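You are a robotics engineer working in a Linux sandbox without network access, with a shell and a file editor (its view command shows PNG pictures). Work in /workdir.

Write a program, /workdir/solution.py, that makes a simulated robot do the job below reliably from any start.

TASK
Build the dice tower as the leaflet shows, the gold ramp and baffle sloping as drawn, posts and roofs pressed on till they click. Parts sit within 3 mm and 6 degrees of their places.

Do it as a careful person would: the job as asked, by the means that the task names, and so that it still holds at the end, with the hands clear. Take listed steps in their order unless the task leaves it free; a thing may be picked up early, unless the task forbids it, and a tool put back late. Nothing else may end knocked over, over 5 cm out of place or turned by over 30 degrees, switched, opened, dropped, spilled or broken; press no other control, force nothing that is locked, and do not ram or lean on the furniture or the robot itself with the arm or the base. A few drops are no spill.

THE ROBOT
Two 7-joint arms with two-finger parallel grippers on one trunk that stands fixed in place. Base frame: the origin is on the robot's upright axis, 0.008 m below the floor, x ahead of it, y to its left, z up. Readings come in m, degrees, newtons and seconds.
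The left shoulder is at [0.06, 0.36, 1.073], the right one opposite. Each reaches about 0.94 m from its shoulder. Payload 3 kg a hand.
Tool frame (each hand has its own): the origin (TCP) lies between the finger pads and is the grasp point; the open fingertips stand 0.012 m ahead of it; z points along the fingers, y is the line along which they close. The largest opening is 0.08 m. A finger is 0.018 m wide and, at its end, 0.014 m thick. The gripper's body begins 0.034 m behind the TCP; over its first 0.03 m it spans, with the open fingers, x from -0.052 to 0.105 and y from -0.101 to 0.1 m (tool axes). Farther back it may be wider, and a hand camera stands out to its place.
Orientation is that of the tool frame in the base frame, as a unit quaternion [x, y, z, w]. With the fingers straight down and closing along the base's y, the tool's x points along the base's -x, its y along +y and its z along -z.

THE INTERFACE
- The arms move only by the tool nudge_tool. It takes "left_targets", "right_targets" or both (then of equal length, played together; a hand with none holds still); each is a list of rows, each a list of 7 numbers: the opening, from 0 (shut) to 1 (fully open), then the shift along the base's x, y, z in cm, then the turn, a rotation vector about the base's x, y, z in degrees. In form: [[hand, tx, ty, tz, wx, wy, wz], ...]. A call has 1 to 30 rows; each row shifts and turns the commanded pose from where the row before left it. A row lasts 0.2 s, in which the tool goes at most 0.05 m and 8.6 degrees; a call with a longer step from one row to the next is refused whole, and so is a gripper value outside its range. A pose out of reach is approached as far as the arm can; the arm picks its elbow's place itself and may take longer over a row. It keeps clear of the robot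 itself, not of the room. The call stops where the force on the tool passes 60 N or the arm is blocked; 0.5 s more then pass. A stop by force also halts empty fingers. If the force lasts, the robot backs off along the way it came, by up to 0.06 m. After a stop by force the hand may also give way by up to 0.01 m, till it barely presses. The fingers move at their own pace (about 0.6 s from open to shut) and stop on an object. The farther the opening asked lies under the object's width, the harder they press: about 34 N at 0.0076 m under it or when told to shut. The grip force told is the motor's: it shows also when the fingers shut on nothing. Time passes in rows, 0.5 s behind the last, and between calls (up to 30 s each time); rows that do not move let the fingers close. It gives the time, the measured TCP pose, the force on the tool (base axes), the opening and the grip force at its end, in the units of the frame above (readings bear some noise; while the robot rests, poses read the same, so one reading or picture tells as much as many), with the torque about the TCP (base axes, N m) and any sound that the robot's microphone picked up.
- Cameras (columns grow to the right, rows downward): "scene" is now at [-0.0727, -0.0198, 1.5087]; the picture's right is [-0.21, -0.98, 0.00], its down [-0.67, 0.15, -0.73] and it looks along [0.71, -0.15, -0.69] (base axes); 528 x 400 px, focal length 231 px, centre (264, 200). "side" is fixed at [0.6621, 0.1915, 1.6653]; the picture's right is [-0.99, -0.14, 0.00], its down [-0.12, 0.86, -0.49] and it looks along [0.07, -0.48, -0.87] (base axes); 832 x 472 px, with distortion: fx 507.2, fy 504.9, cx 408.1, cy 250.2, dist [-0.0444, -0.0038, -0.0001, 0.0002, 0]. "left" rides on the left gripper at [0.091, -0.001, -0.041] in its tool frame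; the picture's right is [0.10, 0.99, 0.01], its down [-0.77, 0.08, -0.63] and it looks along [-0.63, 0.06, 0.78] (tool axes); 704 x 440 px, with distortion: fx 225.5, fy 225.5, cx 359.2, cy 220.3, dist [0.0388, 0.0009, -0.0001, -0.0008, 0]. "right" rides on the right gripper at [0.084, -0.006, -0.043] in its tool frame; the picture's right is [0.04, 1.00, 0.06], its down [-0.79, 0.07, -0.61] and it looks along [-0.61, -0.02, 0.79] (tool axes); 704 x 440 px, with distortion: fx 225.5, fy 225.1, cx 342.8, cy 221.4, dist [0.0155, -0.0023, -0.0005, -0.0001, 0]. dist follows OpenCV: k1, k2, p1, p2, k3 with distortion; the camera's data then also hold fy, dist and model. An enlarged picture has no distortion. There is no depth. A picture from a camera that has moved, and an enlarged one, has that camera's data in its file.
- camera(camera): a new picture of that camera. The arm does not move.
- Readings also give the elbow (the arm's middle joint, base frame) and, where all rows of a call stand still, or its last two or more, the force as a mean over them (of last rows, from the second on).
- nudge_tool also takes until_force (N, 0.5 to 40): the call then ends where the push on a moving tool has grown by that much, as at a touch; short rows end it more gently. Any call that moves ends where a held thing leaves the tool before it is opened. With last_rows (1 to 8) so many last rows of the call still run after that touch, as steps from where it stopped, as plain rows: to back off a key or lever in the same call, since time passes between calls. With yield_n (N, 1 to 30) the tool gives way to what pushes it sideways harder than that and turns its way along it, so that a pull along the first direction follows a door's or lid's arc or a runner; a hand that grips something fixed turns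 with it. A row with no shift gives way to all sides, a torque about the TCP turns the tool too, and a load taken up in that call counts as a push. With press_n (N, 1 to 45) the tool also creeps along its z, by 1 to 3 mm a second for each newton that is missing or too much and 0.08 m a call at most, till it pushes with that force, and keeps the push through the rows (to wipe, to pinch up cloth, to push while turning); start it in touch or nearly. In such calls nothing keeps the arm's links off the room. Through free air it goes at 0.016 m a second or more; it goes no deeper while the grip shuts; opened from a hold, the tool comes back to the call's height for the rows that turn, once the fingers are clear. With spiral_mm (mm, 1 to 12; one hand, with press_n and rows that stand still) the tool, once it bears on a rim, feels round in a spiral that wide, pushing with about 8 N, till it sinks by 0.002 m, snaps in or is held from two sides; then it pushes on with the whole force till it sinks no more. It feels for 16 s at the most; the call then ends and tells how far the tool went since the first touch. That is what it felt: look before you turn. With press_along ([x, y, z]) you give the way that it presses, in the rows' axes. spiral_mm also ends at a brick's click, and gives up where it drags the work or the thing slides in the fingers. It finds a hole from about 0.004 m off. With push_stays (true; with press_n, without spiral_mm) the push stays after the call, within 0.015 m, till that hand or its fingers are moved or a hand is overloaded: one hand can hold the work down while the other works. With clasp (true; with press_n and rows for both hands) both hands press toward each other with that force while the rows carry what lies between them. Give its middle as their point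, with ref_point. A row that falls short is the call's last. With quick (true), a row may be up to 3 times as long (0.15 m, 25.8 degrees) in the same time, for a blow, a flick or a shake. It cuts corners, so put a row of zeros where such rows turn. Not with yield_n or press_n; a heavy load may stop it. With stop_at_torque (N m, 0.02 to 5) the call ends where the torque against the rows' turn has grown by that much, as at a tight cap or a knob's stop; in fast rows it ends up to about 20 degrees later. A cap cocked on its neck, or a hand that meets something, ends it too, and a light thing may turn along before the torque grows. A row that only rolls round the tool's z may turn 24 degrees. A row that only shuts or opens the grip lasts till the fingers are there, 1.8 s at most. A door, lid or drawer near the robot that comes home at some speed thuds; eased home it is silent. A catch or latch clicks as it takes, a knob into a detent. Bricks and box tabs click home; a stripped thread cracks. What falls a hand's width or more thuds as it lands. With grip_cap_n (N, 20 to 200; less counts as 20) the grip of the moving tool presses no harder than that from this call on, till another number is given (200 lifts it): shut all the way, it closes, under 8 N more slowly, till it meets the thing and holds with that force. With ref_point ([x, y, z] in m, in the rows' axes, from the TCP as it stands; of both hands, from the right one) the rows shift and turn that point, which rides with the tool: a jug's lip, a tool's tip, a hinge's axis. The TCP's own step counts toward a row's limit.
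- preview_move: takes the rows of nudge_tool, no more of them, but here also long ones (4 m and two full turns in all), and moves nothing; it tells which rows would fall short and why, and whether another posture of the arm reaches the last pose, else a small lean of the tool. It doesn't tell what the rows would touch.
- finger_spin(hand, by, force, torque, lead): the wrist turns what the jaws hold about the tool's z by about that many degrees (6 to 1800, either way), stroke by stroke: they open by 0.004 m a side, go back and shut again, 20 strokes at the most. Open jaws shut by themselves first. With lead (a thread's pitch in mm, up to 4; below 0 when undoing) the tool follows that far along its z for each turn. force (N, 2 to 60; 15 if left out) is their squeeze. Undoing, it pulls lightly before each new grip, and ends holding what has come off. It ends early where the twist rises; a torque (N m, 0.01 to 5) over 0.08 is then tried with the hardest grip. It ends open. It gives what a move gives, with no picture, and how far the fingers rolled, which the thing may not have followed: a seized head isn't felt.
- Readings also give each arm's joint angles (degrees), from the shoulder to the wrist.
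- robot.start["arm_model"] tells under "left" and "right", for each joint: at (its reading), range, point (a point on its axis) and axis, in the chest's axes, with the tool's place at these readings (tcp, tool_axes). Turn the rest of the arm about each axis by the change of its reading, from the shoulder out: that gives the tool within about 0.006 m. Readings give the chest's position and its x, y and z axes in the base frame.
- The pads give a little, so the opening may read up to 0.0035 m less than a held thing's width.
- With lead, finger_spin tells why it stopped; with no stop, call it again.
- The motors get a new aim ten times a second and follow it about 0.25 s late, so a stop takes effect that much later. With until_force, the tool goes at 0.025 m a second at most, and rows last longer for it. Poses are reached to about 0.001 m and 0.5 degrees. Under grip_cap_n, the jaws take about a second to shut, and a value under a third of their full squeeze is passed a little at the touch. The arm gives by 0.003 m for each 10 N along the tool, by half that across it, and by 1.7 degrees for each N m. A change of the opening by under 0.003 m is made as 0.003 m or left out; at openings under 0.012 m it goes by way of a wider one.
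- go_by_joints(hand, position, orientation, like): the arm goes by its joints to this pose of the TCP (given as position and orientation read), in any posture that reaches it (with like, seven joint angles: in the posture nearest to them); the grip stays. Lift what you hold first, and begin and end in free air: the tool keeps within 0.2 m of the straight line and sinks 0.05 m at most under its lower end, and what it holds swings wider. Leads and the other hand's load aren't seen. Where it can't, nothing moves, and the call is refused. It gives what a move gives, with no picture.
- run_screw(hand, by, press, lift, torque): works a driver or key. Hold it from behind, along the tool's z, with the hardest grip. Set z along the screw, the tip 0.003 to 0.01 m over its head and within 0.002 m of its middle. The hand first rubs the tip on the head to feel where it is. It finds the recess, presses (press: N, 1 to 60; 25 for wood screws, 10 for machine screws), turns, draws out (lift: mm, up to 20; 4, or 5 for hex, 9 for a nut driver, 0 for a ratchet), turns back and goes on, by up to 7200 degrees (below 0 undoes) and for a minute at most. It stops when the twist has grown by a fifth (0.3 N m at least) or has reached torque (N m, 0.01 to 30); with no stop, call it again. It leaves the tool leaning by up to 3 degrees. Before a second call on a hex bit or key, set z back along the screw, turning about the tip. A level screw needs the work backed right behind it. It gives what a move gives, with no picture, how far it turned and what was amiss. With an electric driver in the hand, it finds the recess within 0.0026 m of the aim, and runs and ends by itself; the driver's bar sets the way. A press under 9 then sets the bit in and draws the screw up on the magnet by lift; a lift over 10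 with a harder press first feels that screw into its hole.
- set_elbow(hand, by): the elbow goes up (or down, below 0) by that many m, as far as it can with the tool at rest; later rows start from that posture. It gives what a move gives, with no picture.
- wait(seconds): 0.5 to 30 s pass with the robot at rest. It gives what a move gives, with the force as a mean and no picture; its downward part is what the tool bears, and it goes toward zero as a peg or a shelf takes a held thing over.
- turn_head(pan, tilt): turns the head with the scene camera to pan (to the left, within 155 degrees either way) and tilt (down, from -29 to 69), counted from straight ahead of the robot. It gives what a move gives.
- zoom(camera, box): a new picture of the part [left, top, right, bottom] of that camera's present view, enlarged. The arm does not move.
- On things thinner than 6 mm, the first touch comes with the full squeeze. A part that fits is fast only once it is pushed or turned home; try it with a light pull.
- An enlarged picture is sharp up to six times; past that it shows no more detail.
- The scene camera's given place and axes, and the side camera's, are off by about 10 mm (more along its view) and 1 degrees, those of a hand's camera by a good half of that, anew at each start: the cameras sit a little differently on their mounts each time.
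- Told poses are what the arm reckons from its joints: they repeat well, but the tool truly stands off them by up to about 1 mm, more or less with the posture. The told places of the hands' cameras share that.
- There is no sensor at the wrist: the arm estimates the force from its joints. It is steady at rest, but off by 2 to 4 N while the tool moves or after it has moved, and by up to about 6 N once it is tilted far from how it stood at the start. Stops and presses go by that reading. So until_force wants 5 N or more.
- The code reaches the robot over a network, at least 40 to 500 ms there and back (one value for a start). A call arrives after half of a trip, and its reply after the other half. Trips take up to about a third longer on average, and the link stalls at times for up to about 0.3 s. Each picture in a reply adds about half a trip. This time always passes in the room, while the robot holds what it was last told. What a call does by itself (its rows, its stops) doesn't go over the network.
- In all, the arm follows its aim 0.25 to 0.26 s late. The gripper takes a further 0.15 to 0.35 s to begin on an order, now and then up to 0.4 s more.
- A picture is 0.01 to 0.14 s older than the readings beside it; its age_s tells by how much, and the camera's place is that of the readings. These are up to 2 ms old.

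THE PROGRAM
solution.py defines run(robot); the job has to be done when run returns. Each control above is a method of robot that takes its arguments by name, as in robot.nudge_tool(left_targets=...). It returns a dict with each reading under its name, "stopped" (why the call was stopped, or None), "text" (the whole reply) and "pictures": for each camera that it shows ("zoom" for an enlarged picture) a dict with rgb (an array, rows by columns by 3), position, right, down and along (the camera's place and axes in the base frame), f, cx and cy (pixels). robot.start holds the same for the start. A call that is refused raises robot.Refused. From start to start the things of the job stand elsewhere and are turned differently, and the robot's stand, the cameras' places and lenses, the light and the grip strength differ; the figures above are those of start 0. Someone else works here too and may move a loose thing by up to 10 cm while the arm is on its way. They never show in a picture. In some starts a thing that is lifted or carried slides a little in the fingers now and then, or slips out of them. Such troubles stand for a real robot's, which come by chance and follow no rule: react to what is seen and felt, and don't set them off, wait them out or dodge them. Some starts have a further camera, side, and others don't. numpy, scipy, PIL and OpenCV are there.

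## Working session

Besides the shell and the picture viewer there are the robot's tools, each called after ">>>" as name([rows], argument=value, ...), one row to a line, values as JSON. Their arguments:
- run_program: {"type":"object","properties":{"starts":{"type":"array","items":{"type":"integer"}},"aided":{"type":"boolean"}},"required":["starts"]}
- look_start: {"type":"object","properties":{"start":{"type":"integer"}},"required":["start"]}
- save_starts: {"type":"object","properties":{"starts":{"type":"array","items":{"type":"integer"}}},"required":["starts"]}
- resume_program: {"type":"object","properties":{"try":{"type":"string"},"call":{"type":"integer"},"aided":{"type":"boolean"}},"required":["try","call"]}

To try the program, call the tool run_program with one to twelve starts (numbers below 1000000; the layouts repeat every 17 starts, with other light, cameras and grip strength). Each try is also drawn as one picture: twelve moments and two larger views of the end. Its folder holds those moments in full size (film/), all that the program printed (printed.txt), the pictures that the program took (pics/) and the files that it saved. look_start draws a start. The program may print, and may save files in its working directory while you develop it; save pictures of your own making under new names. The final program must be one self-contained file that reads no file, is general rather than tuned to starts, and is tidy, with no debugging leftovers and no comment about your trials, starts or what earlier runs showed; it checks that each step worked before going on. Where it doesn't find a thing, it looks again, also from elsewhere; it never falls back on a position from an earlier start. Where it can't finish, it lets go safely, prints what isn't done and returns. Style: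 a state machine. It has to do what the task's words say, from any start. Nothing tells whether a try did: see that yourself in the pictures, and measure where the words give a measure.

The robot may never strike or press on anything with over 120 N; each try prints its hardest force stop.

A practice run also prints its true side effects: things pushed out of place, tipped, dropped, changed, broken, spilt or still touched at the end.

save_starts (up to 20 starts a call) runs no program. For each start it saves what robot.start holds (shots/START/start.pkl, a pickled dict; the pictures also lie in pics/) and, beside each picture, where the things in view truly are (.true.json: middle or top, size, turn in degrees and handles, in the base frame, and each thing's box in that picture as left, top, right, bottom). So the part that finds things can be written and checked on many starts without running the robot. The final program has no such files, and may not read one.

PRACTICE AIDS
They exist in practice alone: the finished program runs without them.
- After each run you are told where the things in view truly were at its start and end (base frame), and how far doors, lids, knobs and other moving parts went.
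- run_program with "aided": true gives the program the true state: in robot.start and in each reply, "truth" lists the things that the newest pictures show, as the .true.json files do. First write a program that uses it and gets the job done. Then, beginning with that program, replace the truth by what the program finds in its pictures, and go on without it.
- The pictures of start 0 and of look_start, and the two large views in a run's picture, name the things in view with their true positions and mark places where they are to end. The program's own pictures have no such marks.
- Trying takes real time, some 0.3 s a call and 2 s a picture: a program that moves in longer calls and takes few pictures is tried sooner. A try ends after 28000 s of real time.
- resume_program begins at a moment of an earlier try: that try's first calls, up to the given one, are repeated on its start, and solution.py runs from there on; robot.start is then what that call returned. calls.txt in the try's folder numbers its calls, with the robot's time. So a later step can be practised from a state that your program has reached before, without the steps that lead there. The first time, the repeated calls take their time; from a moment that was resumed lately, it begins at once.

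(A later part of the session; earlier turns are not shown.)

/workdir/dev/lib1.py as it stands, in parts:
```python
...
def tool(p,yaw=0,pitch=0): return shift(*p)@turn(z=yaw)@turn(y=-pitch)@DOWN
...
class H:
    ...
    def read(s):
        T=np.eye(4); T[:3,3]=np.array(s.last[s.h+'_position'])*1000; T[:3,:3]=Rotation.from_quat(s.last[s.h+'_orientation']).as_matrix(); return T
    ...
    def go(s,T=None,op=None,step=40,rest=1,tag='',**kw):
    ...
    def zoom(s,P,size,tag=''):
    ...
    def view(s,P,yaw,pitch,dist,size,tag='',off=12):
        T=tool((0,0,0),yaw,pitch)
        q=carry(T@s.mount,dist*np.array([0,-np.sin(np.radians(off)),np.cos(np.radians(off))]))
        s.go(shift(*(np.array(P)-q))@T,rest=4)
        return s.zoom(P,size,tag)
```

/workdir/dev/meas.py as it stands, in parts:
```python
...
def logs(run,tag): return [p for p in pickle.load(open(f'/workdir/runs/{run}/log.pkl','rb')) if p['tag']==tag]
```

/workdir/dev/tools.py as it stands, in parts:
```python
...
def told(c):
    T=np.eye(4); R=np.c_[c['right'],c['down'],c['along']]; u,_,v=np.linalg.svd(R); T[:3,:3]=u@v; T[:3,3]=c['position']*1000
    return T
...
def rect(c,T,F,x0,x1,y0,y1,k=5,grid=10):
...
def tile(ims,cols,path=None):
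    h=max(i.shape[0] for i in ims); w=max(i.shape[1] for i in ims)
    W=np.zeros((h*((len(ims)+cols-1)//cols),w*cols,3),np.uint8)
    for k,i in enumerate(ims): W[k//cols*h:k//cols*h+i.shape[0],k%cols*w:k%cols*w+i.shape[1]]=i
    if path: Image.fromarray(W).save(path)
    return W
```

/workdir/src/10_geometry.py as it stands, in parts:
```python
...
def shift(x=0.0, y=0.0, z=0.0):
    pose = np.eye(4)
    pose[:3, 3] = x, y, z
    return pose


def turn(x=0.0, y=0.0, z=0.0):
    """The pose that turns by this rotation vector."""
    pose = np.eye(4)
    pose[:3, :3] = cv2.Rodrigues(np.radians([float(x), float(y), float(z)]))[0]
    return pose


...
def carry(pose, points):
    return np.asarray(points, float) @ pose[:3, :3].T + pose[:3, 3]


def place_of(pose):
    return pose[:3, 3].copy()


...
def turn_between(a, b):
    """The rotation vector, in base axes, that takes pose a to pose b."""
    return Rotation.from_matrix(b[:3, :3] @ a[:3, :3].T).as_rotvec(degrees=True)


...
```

View /workdir/v/a.png

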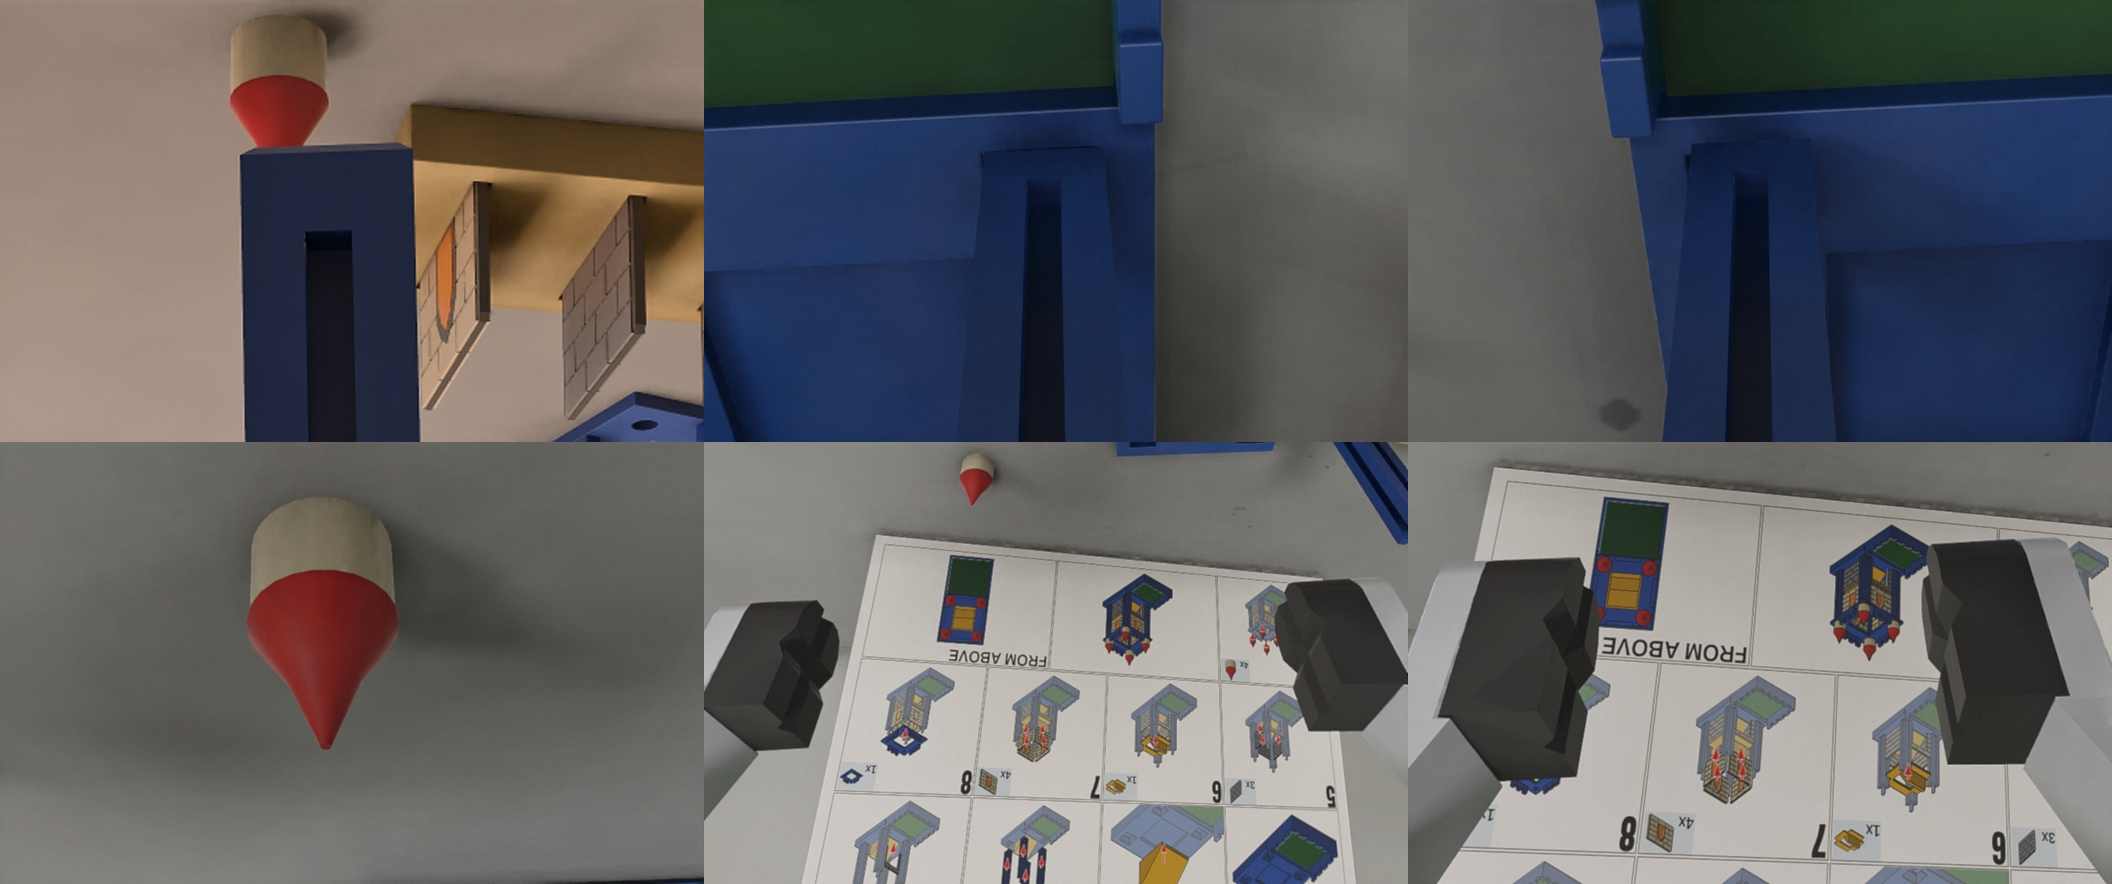

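```bash
cd /workdir && cat > dev/s1.py <<'E'
from meas import *
r='008_start17'
P=logs(r,'fingers')
D=pickle.load(open('dev/court2.pkl','rb'))[1][0]
g=lambda a:(255*(a/255.)**.5).astype(np.uint8)
ims=[cv2.resize(g(P[0]['rgb'][130:330,0:160]),None,fx=3,fy=3,interpolation=cv2.INTER_CUBIC),cv2.resize(g(P[0]['rgb'][110:310,544:]),None,fx=3,fy=3,interpolation=cv2.INTER_CUBIC)]
for p,sg in [(P[2],1),(P[1],-1)]:
    q=dict(p); q['rgb']=g(p['rgb'])
    # plane x=9 of the tool; picture axes: y (from the pad face), z
    F=p['tool']@shift(9,sg*p['width']/2,0)@np.array([[0,0,1,0],[1,0,0,0],[0,1,0,0],[0,0,0,1.]])
    ims.append(rect(q,told(p)@D,F,-8 if sg>0 else -24,24 if sg>0 else 8,-22,18,15,2))
tile(ims,4,'v/a.png')
E
python3 dev/s1.py
```

```text
(no output)
```

View /workdir/v/a.png

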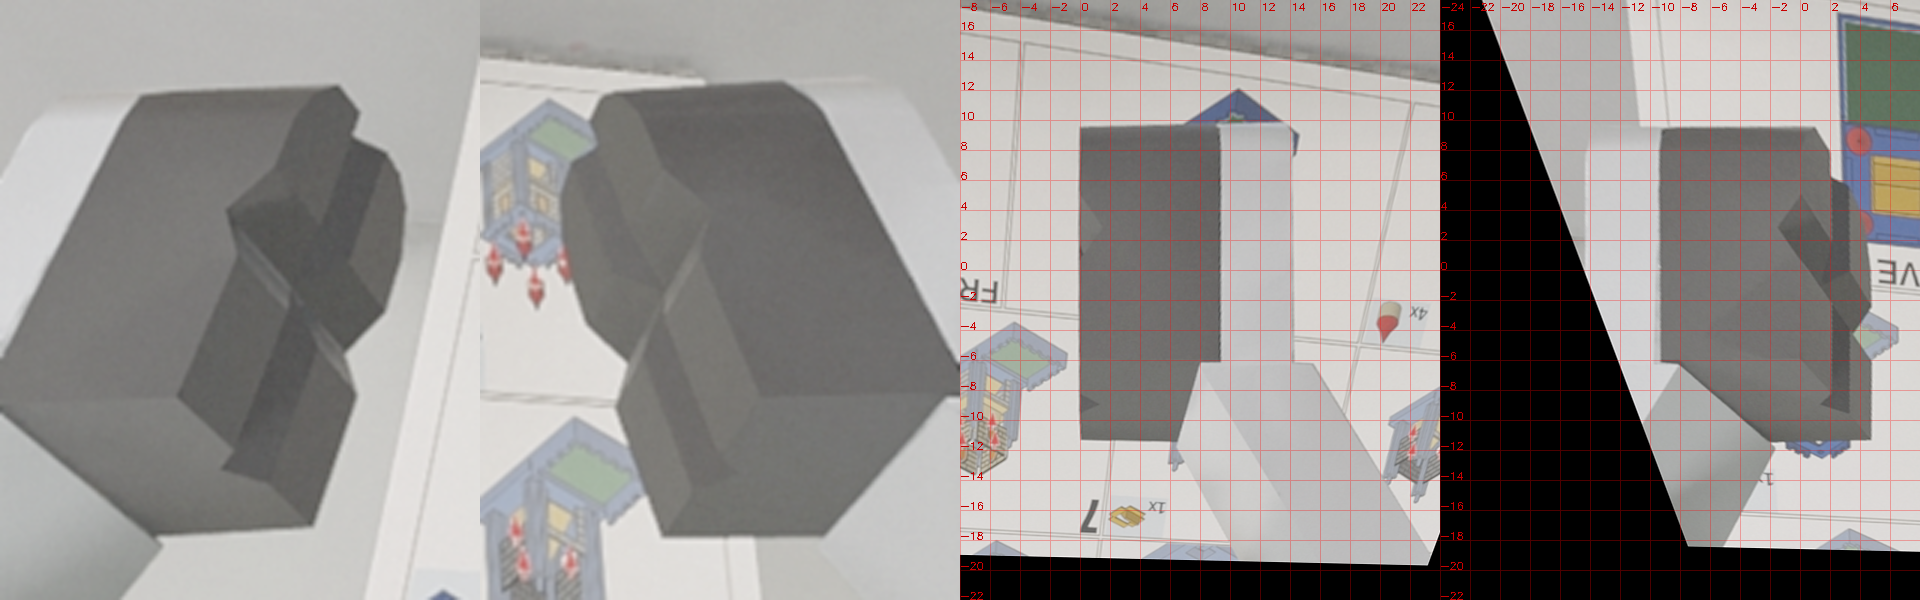

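```bash
cd /workdir && cat src/10_geometry.py dev/lib1.py > solution.py; cat >> solution.py <<'E'
def path(h,poses,rest=0):
    rows=[]
    for T,n in poses:
        d=place_of(T)-place_of(h.cmd); w=turn_between(h.cmd,T); rows+=[[min(1,h.op/80),*(d/10/n),*(w/n)]]*n; h.cmd=T
    rows+=[[min(1,h.op/80),0,0,0,0,0,0]]*rest
    h.last=h.r.nudge_tool(**{h.h+'_targets':[[float(v) for v in r] for r in rows]})
def err(h,T): return np.r_[place_of(h.read())-place_of(T),turn_between(T,h.read())]
def run(robot):
    np.set_printoptions(suppress=True,precision=1,linewidth=200,sign=' ',floatmode='fixed')
    L=H(robot,'left');R=H(robot,'right'); H.say=lambda *a:0
    c=np.array([t for t in robot.start['truth'] if 'court' in t['name']][0]['centre'])*1000
    b=np.array([t for t in robot.start['truth'] if 'baffle' in t['name']][0]['centre'])*1000
    L.go(tool([700,200,1000]))
    R.go(tool([700,-400,1000]))
    for h in(L,R):
        for op in (80,40,10):
            h.go(op=op,rest=4); h.zoom(carry(h.read(),(0,0,-5)),85 if op>50 else 55,'fingers')
        h.go(op=80)
    for yaw,pitch in [(0,20),(-80,10),(0,-8),(100,15),(190,0)]:
        R.view(c,yaw,pitch,290,190,'court')
    for P,yaw,pitch in [((720,-300,950),0,0),((700,-50,950),100,0),((820,-250,950),185,-20)]:
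        T=tool(P,yaw,pitch)
        for name in ['down','down+side','down+side+rot','stairs']:
            R.go(shift(-20,15,50)@T); corr=np.zeros(6); print(P,name)
            for it in range(5):
                G=shift(z=12-3*it)@T if name=='stairs' else T
                C=shift(*(place_of(G)+corr[:3]))@turn(*corr[3:])@shift(*-place_of(G))@G
                if name=='stairs': path(R,[(C,2)])
                else:
                    B={'down':shift(z=8)@C,'down+side':shift(0,3,8)@C,'down+side+rot':shift(0,3,8)@C@turn(1,1,1)}[name]
                    path(R,[(B,2),(C,3)])
                e=err(R,G); corr-=e; print('   ',e)
            for j in (1,2,3):
                path(R,[(shift(z=-2)@R.cmd,3)]); print('  on',err(R,shift(z=-2*j)@T))
    R.go(tool([550,-450,1050],90))
    for yaw,pitch in [(0,-10),(-90,10),(0,15),(80,0)]:
        L.view(b,yaw,pitch,230,130,'baffle')
    pickle.dump(R.log+L.log,open('log.pkl','wb'))
    print('\n'*2000)
E
```

```text
(no output)
```

>>> run_program(starts=[0,26,16], aided=true)

```text
start 0: the program crashed; ended at 52 s after 28 calls; force stops 0; side effects: none; picture: runs/009_start0/film.png
truly, at the start (base frame, m): tower courtyard middle [0.769, -0.309, 0.762], turned -90.0 degrees; dice ramp middle [0.793, -0.009, 0.763], turned -112.0 degrees; gate wall middle [0.699, -0.572, 0.776], turned 76.0 degrees; window wall middle [0.616, -0.551, 0.776], turned -104.0 degrees; plain wall middle [0.658, -0.561, 0.776], turned -104.0 degrees; window wall middle [0.729, -0.095, 0.776], turned -104.0 degrees; plain wall middle [0.741, -0.582, 0.776], turned -104.0 degrees; window wall middle [0.771, -0.105, 0.776], turned 76.0 degrees; plain wall middle [0.854, -0.126, 0.776], turned -104.0 degrees; window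 wall middle [0.813, -0.115, 0.776], turned -104.0 degrees; dice baffle middle [0.705, 0.052, 0.762], turned -115.0 degrees; battlement crown middle [0.697, -0.77, 0.757], turned -121.0 degrees; grooved post middle [0.705, -0.192, 0.814], turned -104.0 degrees; grooved post middle [0.747, -0.202, 0.814], turned -104.0 degrees; grooved post middle [0.789, -0.212, 0.814], turned -104.0 degrees; grooved post middle [0.83, -0.223, 0.814], turned -104.0 degrees
truly, at the end (base frame, m): tower courtyard middle [0.769, -0.309, 0.762], turned -90.0 degrees; dice ramp middle [0.793, -0.009, 0.763], turned -112.0 degrees; gate wall middle [0.699, -0.572, 0.776], turned 76.0 degrees; window wall middle [0.616, -0.551, 0.776], turned -104.0 degrees; plain wall middle [0.658, -0.561, 0.776], turned -104.0 degrees; window wall middle [0.729, -0.095, 0.776], turned -104.0 degrees; plain wall middle [0.741, -0.582, 0.776], turned -104.0 degrees; window wall middle [0.771, -0.105, 0.776], turned 76.0 degrees; plain wall middle [0.854, -0.126, 0.776], turned -104.0 degrees; window wall middle [0.813, -0.115, 0.776], turned -104.0 degrees; dice baffle middle [0.705, 0.052, 0.762], turned -115.0 degrees; battlement crown middle [0.697, -0.77, 0.757], turned -121.0 degrees; grooved post middle [0.705, -0.192, 0.814], turned -104.0 degrees; grooved post middle [0.747, -0.202, 0.814], turned -104.0 degrees; grooved post middle [0.789, -0.212, 0.814], turned -104.0 degrees; grooved post middle [0.83, -0.223, 0.814], turned -104.0 degrees
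(720, -300, 950) down
Traceback (most recent call last):
  File "solution.py", line 217, in run
    path(R,[(B,2),(C,3)])
    ~~~~^^^^^^^^^^^^^^^^^
  File "solution.py", line 192, in path
    h.last=h.r.nudge_tool(**{h.h+'_targets':[[float(v) for v in r] for r in rows]})
           ~~~~~~~~~~~~~~^^^^^^^^^^^^^^^^^^^^^^^^^^^^^^^^^^^^^^^^^^^^^^^^^^^^^^^^^^
Refused: row 1 steps farther than a row can; nothing moved

start 26: the program crashed; ended at 46 s after 28 calls; force stops 0; side effects: none; picture: runs/009_start26/film.png
truly, at the start (base frame, m): tower courtyard middle [0.789, -0.15, 0.751], turned -62.0 degrees; dice ramp middle [0.833, 0.278, 0.752], turned -81.0 degrees; gate wall middle [0.756, -0.371, 0.765], turned -89.0 degrees; window wall middle [0.712, -0.371, 0.765], turned -89.0 degrees; plain wall middle [0.752, 0.099, 0.765], turned -89.0 degrees; window wall middle [0.708, 0.099, 0.765], turned -89.0 degrees; plain wall middle [0.796, 0.1, 0.765], turned -89.0 degrees; window wall middle [0.8, -0.37, 0.765], turned -89.0 degrees; plain wall middle [0.84, 0.1, 0.765], turned -89.0 degrees; window wall middle [0.844, -0.37, 0.765], turned -89.0 degrees; dice baffle middle [0.686, 0.217, 0.751], turned -116.0 degrees; battlement crown middle [0.813, -0.528, 0.745], turned -39.0 degrees; grooved post middle [0.709, -0.001, 0.804], turned -89.0 degrees; grooved post middle [0.753, -0.001, 0.804], turned -89.0 degrees; grooved post middle [0.797, 0.0, 0.804], turned -89.0 degrees; grooved post middle [0.841, 0.0, 0.804], turned -89.0 degrees
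truly, at the end (base frame, m): tower courtyard middle [0.789, -0.15, 0.751], turned -62.0 degrees; dice ramp middle [0.833, 0.278, 0.752], turned -81.0 degrees; gate wall middle [0.756, -0.371, 0.765], turned -89.0 degrees; window wall middle [0.712, -0.371, 0.765], turned -89.0 degrees; plain wall middle [0.752, 0.099, 0.765], turned -89.0 degrees; window wall middle [0.708, 0.099, 0.765], turned -89.0 degrees; plain wall middle [0.796, 0.1, 0.765], turned -89.0 degrees; window wall middle [0.8, -0.37, 0.765], turned -89.0 degrees; plain wall middle [0.84, 0.1, 0.765], turned -89.0 degrees; window wall middle [0.844, -0.37, 0.765], turned -89.0 degrees; dice baffle middle [0.686, 0.217, 0.751], turned -116.0 degrees; battlement crown middle [0.813, -0.528, 0.745], turned -39.0 degrees; grooved post middle [0.709, -0.001, 0.804], turned -89.0 degrees; grooved post middle [0.753, -0.001, 0.804], turned -89.0 degrees; grooved post middle [0.797, 0.0, 0.804], turned -89.0 degrees; grooved post middle [0.841, 0.0, 0.804], turned -89.0 degrees
(720, -300, 950) down
Traceback (most recent call last):
  File "solution.py", line 217, in run
    path(R,[(B,2),(C,3)])
    ~~~~^^^^^^^^^^^^^^^^^
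  File "solution.py", line 192, in path
    h.last=h.r.nudge_tool(**{h.h+'_targets':[[float(v) for v in r] for r in rows]})
           ~~~~~~~~~~~~~~^^^^^^^^^^^^^^^^^^^^^^^^^^^^^^^^^^^^^^^^^^^^^^^^^^^^^^^^^^
Refused: row 1 steps farther than a row can; nothing moved

start 16: the program crashed; ended at 42 s after 28 calls; force stops 0; side effects: none; picture: runs/009_start16/film.png
truly, at the start (base frame, m): tower courtyard middle [0.716, -0.285, 0.76], turned -101.0 degrees; dice ramp middle [0.899, 0.089, 0.761], turned -83.0 degrees; gate wall middle [0.722, -0.055, 0.773], turned -100.0 degrees; window wall middle [0.637, -0.518, 0.773], turned -100.0 degrees; plain wall middle [0.762, -0.062, 0.773], turned -100.0 degrees; window wall middle [0.718, -0.532, 0.773], turned -100.0 degrees; plain wall middle [0.678, -0.525, 0.773], turned 80.0 degrees; window wall middle [0.802, -0.07, 0.773], turned 80.0 degrees; plain wall middle [0.758, -0.539, 0.773], turned 80.0 degrees; window wall middle [0.842, -0.077, 0.773], turned 80.0 degrees; dice baffle middle [0.722, 0.049, 0.76], turned -132.0 degrees; battlement crown middle [0.74, -0.69, 0.755], turned -78.0 degrees; grooved post middle [0.704, -0.154, 0.81], turned -100.0 degrees; grooved post middle [0.744, -0.161, 0.81], turned -100.0 degrees; grooved post middle [0.784, -0.168, 0.81], turned -100.0 degrees; grooved post middle [0.824, -0.175, 0.81], turned -100.0 degrees
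truly, at the end (base frame, m): tower courtyard middle [0.716, -0.285, 0.76], turned -101.0 degrees; dice ramp middle [0.899, 0.089, 0.761], turned -83.0 degrees; gate wall middle [0.722, -0.055, 0.773], turned -100.0 degrees; window wall middle [0.637, -0.518, 0.773], turned -100.0 degrees; plain wall middle [0.762, -0.062, 0.773], turned -100.0 degrees; window wall middle [0.718, -0.532, 0.773], turned -100.0 degrees; plain wall middle [0.678, -0.525, 0.773], turned 80.0 degrees; window wall middle [0.802, -0.07, 0.773], turned 80.0 degrees; plain wall middle [0.758, -0.539, 0.773], turned 80.0 degrees; window wall middle [0.842, -0.077, 0.773], turned 80.0 degrees; dice baffle middle [0.722, 0.049, 0.76], turned -132.0 degrees; battlement crown middle [0.74, -0.69, 0.755], turned -78.0 degrees; grooved post middle [0.704, -0.154, 0.81], turned -100.0 degrees; grooved post middle [0.744, -0.161, 0.81], turned -100.0 degrees; grooved post middle [0.784, -0.168, 0.81], turned -100.0 degrees; grooved post middle [0.824, -0.175, 0.81], turned -100.0 degrees
(720, -300, 950) down
Traceback (most recent call last):
  File "solution.py", line 217, in run
    path(R,[(B,2),(C,3)])
    ~~~~^^^^^^^^^^^^^^^^^
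  File "solution.py", line 192, in path
    h.last=h.r.nudge_tool(**{h.h+'_targets':[[float(v) for v in r] for r in rows]})
           ~~~~~~~~~~~~~~^^^^^^^^^^^^^^^^^^^^^^^^^^^^^^^^^^^^^^^^^^^^^^^^^^^^^^^^^^
Refused: row 1 steps farther than a row can; nothing moved
```

```bash
cd /workdir; paste <(grep . runs/009_start0/printed.txt) <(grep . runs/009_start26/printed.txt) | tr -d '[]' | tr -s ' '
```

```text
(720, -300, 950) down	(720, -300, 950) down
Traceback (most recent call last):	Traceback (most recent call last):
 File "solution.py", line 217, in run	 File "solution.py", line 217, in run
 path(R,(B,2),(C,3))	 path(R,(B,2),(C,3))
 File "solution.py", line 192, in path	 File "solution.py", line 192, in path
 h.last=h.r.nudge_tool(**{h.h+'_targets':float(v) for v in r for r in rows})	 h.last=h.r.nudge_tool(**{h.h+'_targets':float(v) for v in r for r in rows})
Refused: row 1 steps farther than a row can; nothing moved	Refused: row 1 steps farther than a row can; nothing moved
```

```bash
cd /workdir && ls . src dev runs && cat solution.py && cat dev/lib1.py
```

```text
.:
dev
mont.py
pics
runs
shots
solution.py
src
start0
summ.py
summ2.py
v

dev:
ba.pkl
ba.py
court.pkl
court2.pkl
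lib0.py
lib1.py
lib2.py
m2.py
m3.py
m_court.py
meas.py
s1.py
tools.py

runs:
002_start0
003_start0
004_start0
005_start0
007_start17
007_start34
008_start17
009_start0
009_start16
009_start26

src:
10_geometry.py
30_vision.py
import itertools

import cv2
import numpy as np
from scipy.spatial import ConvexHull
from scipy.spatial.transform import Rotation

# Lengths are in millimetres and angles in degrees. A pose is a 4 x 4 matrix.


# ---------------------------------------------------------------- geometry

def shift(x=0.0, y=0.0, z=0.0):
    pose = np.eye(4)
    pose[:3, 3] = x, y, z
    return pose


def turn(x=0.0, y=0.0, z=0.0):
    """The pose that turns by this rotation vector."""
    pose = np.eye(4)
    pose[:3, :3] = cv2.Rodrigues(np.radians([float(x), float(y), float(z)]))[0]
    return pose


def inverse(pose):
    return np.linalg.inv(pose)


def carry(pose, points):
    return np.asarray(points, float) @ pose[:3, :3].T + pose[:3, 3]


def place_of(pose):
    return pose[:3, 3].copy()


def yaw_of(pose):
    return float(np.degrees(np.arctan2(pose[1, 0], pose[0, 0])))


def tilt_of(pose):
    return float(np.degrees(np.arccos(np.clip(pose[2, 2], -1, 1))))


def turn_between(a, b):
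    """The rotation vector, in base axes, that takes pose a to pose b."""
    return Rotation.from_matrix(b[:3, :3] @ a[:3, :3].T).as_rotvec(degrees=True)


def length(vectors):
    return np.linalg.norm(vectors, axis=-1)


def unit(vectors):
    return vectors / np.maximum(length(vectors), 1e-12)[..., None]


def wrap(angle, period=360.0):
    return (angle + period / 2) % period - period / 2


def box(x0, x1, y0, y1, z0, z1):
    return np.array(list(itertools.product((x0, x1), (y0, y1), (z0, z1))), float)


def ring(radius, z, x=0.0, y=0.0, sides=24):
    angles = np.arange(sides) * 2 * np.pi / sides
    return np.c_[x + radius * np.cos(angles), y + radius * np.sin(angles), np.full(sides, z)]


def four_ways(solids):
    return [carry(turn(z=90 * k), solid) for k in range(4) for solid in solids]


def outline(corners, closed=True):
    corners = np.asarray(corners, float)
    return list(zip(corners, np.roll(corners, -1, axis=0)))[:None if closed else -1]


class Shape:
    """A union of convex solids, with points along the edges that a camera can see."""

    def __init__(self, solids, marks=(), scale=1.0, spacing=1.5):
        self.solids = [np.asarray(solid, float) * scale for solid in solids]
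        self.corners = np.vstack(self.solids)
        self.middle = (self.corners.min(0) + self.corners.max(0)) / 2
        self.radius = length(self.corners - self.middle).max()
        hulls = [ConvexHull(solid) for solid in self.solids]
        self.planes = [np.unique(hull.equations.round(6), axis=0) for hull in hulls]
        rows = []
        for hull in hulls:
            for face, neighbours in enumerate(hull.neighbors):
                for corner, other in enumerate(neighbours):
                    one, two = hull.equations[face, :3], hull.equations[other, :3]
                    if other > face and one @ two < 0.9999:
                        a, b = hull.points[np.delete(hull.simplices[face], corner)]
                        rows += self._along(a, b, one, two, spacing)
        rows = np.array(rows)
        filled = self._filled_around(rows[:, 0], rows[:, 1], rows[:, 2])
        smooth = (rows[:, 2] * rows[:, 3]).sum(1) > 0.94
        real = np.where(smooth, filled < 0.56, (abs(filled - 0.5) > 0.04) & (filled < 0.9))
        rows, smooth, filled = rows[real], smooth[real], filled[real]
        drawn = [row for a, b in marks
                 for row in self._along(a * scale, b * scale, np.zeros(3), np.zeros(3), spacing)]
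        rows = np.concatenate([rows, np.reshape(drawn, (-1, 4, 3))])
        self.points, self.tangents, self.face_a, self.face_b = rows.transpose(1, 0, 2)
        self.smooth = np.r_[smooth, np.zeros(len(drawn), bool)]
        self.hollow = np.r_[filled > 0.56, np.zeros(len(drawn), bool)]
        self.drawn = np.arange(len(rows)) >= len(smooth)

    @staticmethod
    def _along(a, b, face_a, face_b, spacing):
        count = max(1, int(round(length(b - a) / spacing)))
        return [(a + (b - a) * (k + 0.5) / count, unit(b - a), face_a, face_b) for k in range(count)]

    def _filled_around(self, points, tangents, normals):
        """The share of a small circle round each edge point that lies in the shape."""
        angles = (np.arange(36) + 0.5)[:, None, None] * np.pi / 18
        circle = points + 0.1 * (np.cos(angles) * normals + np.sin(angles) * np.cross(tangents, normals))
        return (self.distance(circle.reshape(-1, 3)) < 0).reshape(36, -1).mean(0)

    def distance(self, points):
        """How far each point is outside the shape at least; below zero inside."""
        return np.min([(points @ planes[:, :3].T + planes[:, 3]).max(1) for planes in self.planes], axis=0)

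    def hides(self, points, eye, grow):
        """Which points the shape, grown by so much, hides from the eye."""
        hidden = np.zeros(len(points), bool)
        rays = unit(points - eye)
        reach = length(points - eye)
        near = np.flatnonzero(length(np.cross(rays, self.middle - eye)) < self.radius + 2 * abs(grow))
        for planes in self.planes if len(near) else ():
            rate = rays[near] @ planes[:, :3].T
            rate[abs(rate) < 1e-9] = 1e-9
            meet = (grow - planes[:, 3] - planes[:, :3] @ eye) / rate
            enter = np.where(rate < 0, meet, 0).max(1)
            leave = np.where(rate > 0, meet, np.inf).min(1)
            hidden[near] |= (enter < leave) & (enter < reach[near] - 0.2)
        return hidden
import time, pickle
DOWN=turn(y=180)
def tool(p,yaw=0,pitch=0): return shift(*p)@turn(z=yaw)@turn(y=-pitch)@DOWN
def toldcam(c):
    T=np.eye(4); R=np.c_[c['right'],c['down'],c['along']]; u,_,v=np.linalg.svd(R); T[:3,:3]=u@v; T[:3,3]=c['position']*1000
    return T
class H:
    def __init__(s,robot,h):
        s.r=robot; s.h=h; s.last=robot.start; s.op=s.last[h+'_width']*1000
        s.cmd=s.read()
        s.c=robot.start.get('pictures',{}).get(h) or robot.camera(camera=h)['pictures'][h]
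        s.mount=inverse(s.cmd)@toldcam(s.c); s.log=[]
    def read(s):
        T=np.eye(4); T[:3,3]=np.array(s.last[s.h+'_position'])*1000; T[:3,:3]=Rotation.from_quat(s.last[s.h+'_orientation']).as_matrix(); return T
    def say(s,tag=''):
        L=s.last; h=s.h
        extra=[l for l in L['text'].split('\n') if not l.startswith(('clock','left_','right_','chest','head','left joints','right joints'))]
        print(tag,h,'t',L['clock'],'p',place_of(s.read()).round(1),'err',(place_of(s.read())-place_of(s.cmd)).round(1),turn_between(s.cmd,s.read()).round(1),'F',L[h+'_contact_force'],'w',L[h+'_width'],L[h+'_grasp_force'],L['stopped'] or '',extra or '')
    def go(s,T=None,op=None,step=40,rest=1,tag='',**kw):
        T=s.cmd if T is None else T
        if op is not None: s.op=op
        d=place_of(T)-place_of(s.cmd); w=turn_between(s.cmd,T)
        n=int(max(1,np.ceil(length(d)/step),np.ceil(length(w)/8)))
        o=min(1,s.op/80)
        rows=[[o,*(d/10/n),*(w/n)]]*n+[[o,0,0,0,0,0,0]]*rest
        for i in range(0,len(rows),30):
            s.last=s.r.nudge_tool(**{s.h+'_targets':[[float(v) for v in r] for r in rows[i:i+30]]},**kw)
            if s.last['stopped']: break
        s.cmd=T; s.say(tag)
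        if s.last['stopped'] or 'press_n' in kw or length(place_of(s.read())-place_of(T))>3: s.cmd=s.read()
        return s.last
    def up(s,d,**kw): return s.go(shift(z=d)@s.cmd,**kw)
    def zoom(s,P,size,tag=''):
        q=carry(inverse(s.read()@s.mount),P); c=s.c
        u,v=c['cx']+c['f']*q[0]/q[2],c['cy']+c['f']*q[1]/q[2]
        hh=c['f']*size/q[2]/2; hw=hh*1.6
        hh=min(hh,219);hw=hh*1.6;u=np.clip(u,hw,704-hw-.01);v=np.clip(v,hh,440-hh-.01)
        try: r=s.r.zoom(camera=s.h,box=[float(b) for b in (u-hw,v-hh,u+hw,v+hh)])
        except s.r.Refused as e: print('refused',e); return
        p=r['pictures']['zoom']; p['tag']=tag; p['tool']=s.read(); p['width']=s.last[s.h+'_width']*1000; p['hand']=s.h;p['truth']=r.get('truth');p['joints']=s.last[s.h+'_joint angles']
        s.log.append(p); return p
    def view(s,P,yaw,pitch,dist,size,tag='',off=12):
        T=tool((0,0,0),yaw,pitch)
        q=carry(T@s.mount,dist*np.array([0,-np.sin(np.radians(off)),np.cos(np.radians(off))]))
        s.go(shift(*(np.array(P)-q))@T,rest=4)
        return s.zoom(P,size,tag)
def path(h,poses,rest=0):
    rows=[]
    for T,n in poses:
        d=place_of(T)-place_of(h.cmd); w=turn_between(h.cmd,T); rows+=[[min(1,h.op/80),*(d/10/n),*(w/n)]]*n; h.cmd=T
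    rows+=[[min(1,h.op/80),0,0,0,0,0,0]]*rest
    h.last=h.r.nudge_tool(**{h.h+'_targets':[[float(v) for v in r] for r in rows]})
def err(h,T): return np.r_[place_of(h.read())-place_of(T),turn_between(T,h.read())]
def run(robot):
    np.set_printoptions(suppress=True,precision=1,linewidth=200,sign=' ',floatmode='fixed')
    L=H(robot,'left');R=H(robot,'right'); H.say=lambda *a:0
    c=np.array([t for t in robot.start['truth'] if 'court' in t['name']][0]['centre'])*1000
    b=np.array([t for t in robot.start['truth'] if 'baffle' in t['name']][0]['centre'])*1000
    L.go(tool([700,200,1000]))
    R.go(tool([700,-400,1000]))
    for h in(L,R):
        for op in (80,40,10):
            h.go(op=op,rest=4); h.zoom(carry(h.read(),(0,0,-5)),85 if op>50 else 55,'fingers')
        h.go(op=80)
    for yaw,pitch in [(0,20),(-80,10),(0,-8),(100,15),(190,0)]:
        R.view(c,yaw,pitch,290,190,'court')
    for P,yaw,pitch in [((720,-300,950),0,0),((700,-50,950),100,0),((820,-250,950),185,-20)]:
        T=tool(P,yaw,pitch)
        for name in ['down','down+side','down+side+rot','stairs']:
            R.go(shift(-20,15,50)@T); corr=np.zeros(6); print(P,name)
            for it in range(5):
                G=shift(z=12-3*it)@T if name=='stairs' else T
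                C=shift(*(place_of(G)+corr[:3]))@turn(*corr[3:])@shift(*-place_of(G))@G
                if name=='stairs': path(R,[(C,2)])
                else:
                    B={'down':shift(z=8)@C,'down+side':shift(0,3,8)@C,'down+side+rot':shift(0,3,8)@C@turn(1,1,1)}[name]
                    path(R,[(B,2),(C,3)])
                e=err(R,G); corr-=e; print('   ',e)
            for j in (1,2,3):
                path(R,[(shift(z=-2)@R.cmd,3)]); print('  on',err(R,shift(z=-2*j)@T))
    R.go(tool([550,-450,1050],90))
    for yaw,pitch in [(0,-10),(-90,10),(0,15),(80,0)]:
        L.view(b,yaw,pitch,230,130,'baffle')
    pickle.dump(R.log+L.log,open('log.pkl','wb'))
    print('\n'*2000)
import time, pickle
DOWN=turn(y=180)
def tool(p,yaw=0,pitch=0): return shift(*p)@turn(z=yaw)@turn(y=-pitch)@DOWN
def toldcam(c):
    T=np.eye(4); R=np.c_[c['right'],c['down'],c['along']]; u,_,v=np.linalg.svd(R); T[:3,:3]=u@v; T[:3,3]=c['position']*1000
    return T
class H:
    def __init__(s,robot,h):
        s.r=robot; s.h=h; s.last=robot.start; s.op=s.last[h+'_width']*1000
        s.cmd=s.read()
        s.c=robot.start.get('pictures',{}).get(h) or robot.camera(camera=h)['pictures'][h]
        s.mount=inverse(s.cmd)@toldcam(s.c); s.log=[]
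    def read(s):
        T=np.eye(4); T[:3,3]=np.array(s.last[s.h+'_position'])*1000; T[:3,:3]=Rotation.from_quat(s.last[s.h+'_orientation']).as_matrix(); return T
    def say(s,tag=''):
        L=s.last; h=s.h
        extra=[l for l in L['text'].split('\n') if not l.startswith(('clock','left_','right_','chest','head','left joints','right joints'))]
        print(tag,h,'t',L['clock'],'p',place_of(s.read()).round(1),'err',(place_of(s.read())-place_of(s.cmd)).round(1),turn_between(s.cmd,s.read()).round(1),'F',L[h+'_contact_force'],'w',L[h+'_width'],L[h+'_grasp_force'],L['stopped'] or '',extra or '')
    def go(s,T=None,op=None,step=40,rest=1,tag='',**kw):
        T=s.cmd if T is None else T
        if op is not None: s.op=op
        d=place_of(T)-place_of(s.cmd); w=turn_between(s.cmd,T)
        n=int(max(1,np.ceil(length(d)/step),np.ceil(length(w)/8)))
        o=min(1,s.op/80)
        rows=[[o,*(d/10/n),*(w/n)]]*n+[[o,0,0,0,0,0,0]]*rest
        for i in range(0,len(rows),30):
            s.last=s.r.nudge_tool(**{s.h+'_targets':[[float(v) for v in r] for r in rows[i:i+30]]},**kw)
            if s.last['stopped']: break
        s.cmd=T; s.say(tag)
        if s.last['stopped'] or 'press_n' in kw or length(place_of(s.read())-place_of(T))>3: s.cmd=s.read()
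        return s.last
    def up(s,d,**kw): return s.go(shift(z=d)@s.cmd,**kw)
    def zoom(s,P,size,tag=''):
        q=carry(inverse(s.read()@s.mount),P); c=s.c
        u,v=c['cx']+c['f']*q[0]/q[2],c['cy']+c['f']*q[1]/q[2]
        hh=c['f']*size/q[2]/2; hw=hh*1.6
        hh=min(hh,219);hw=hh*1.6;u=np.clip(u,hw,704-hw-.01);v=np.clip(v,hh,440-hh-.01)
        try: r=s.r.zoom(camera=s.h,box=[float(b) for b in (u-hw,v-hh,u+hw,v+hh)])
        except s.r.Refused as e: print('refused',e); return
        p=r['pictures']['zoom']; p['tag']=tag; p['tool']=s.read(); p['width']=s.last[s.h+'_width']*1000; p['hand']=s.h;p['truth']=r.get('truth');p['joints']=s.last[s.h+'_joint angles']
        s.log.append(p); return p
    def view(s,P,yaw,pitch,dist,size,tag='',off=12):
        T=tool((0,0,0),yaw,pitch)
        q=carry(T@s.mount,dist*np.array([0,-np.sin(np.radians(off)),np.cos(np.radians(off))]))
        s.go(shift(*(np.array(P)-q))@T,rest=4)
        return s.zoom(P,size,tag)
```

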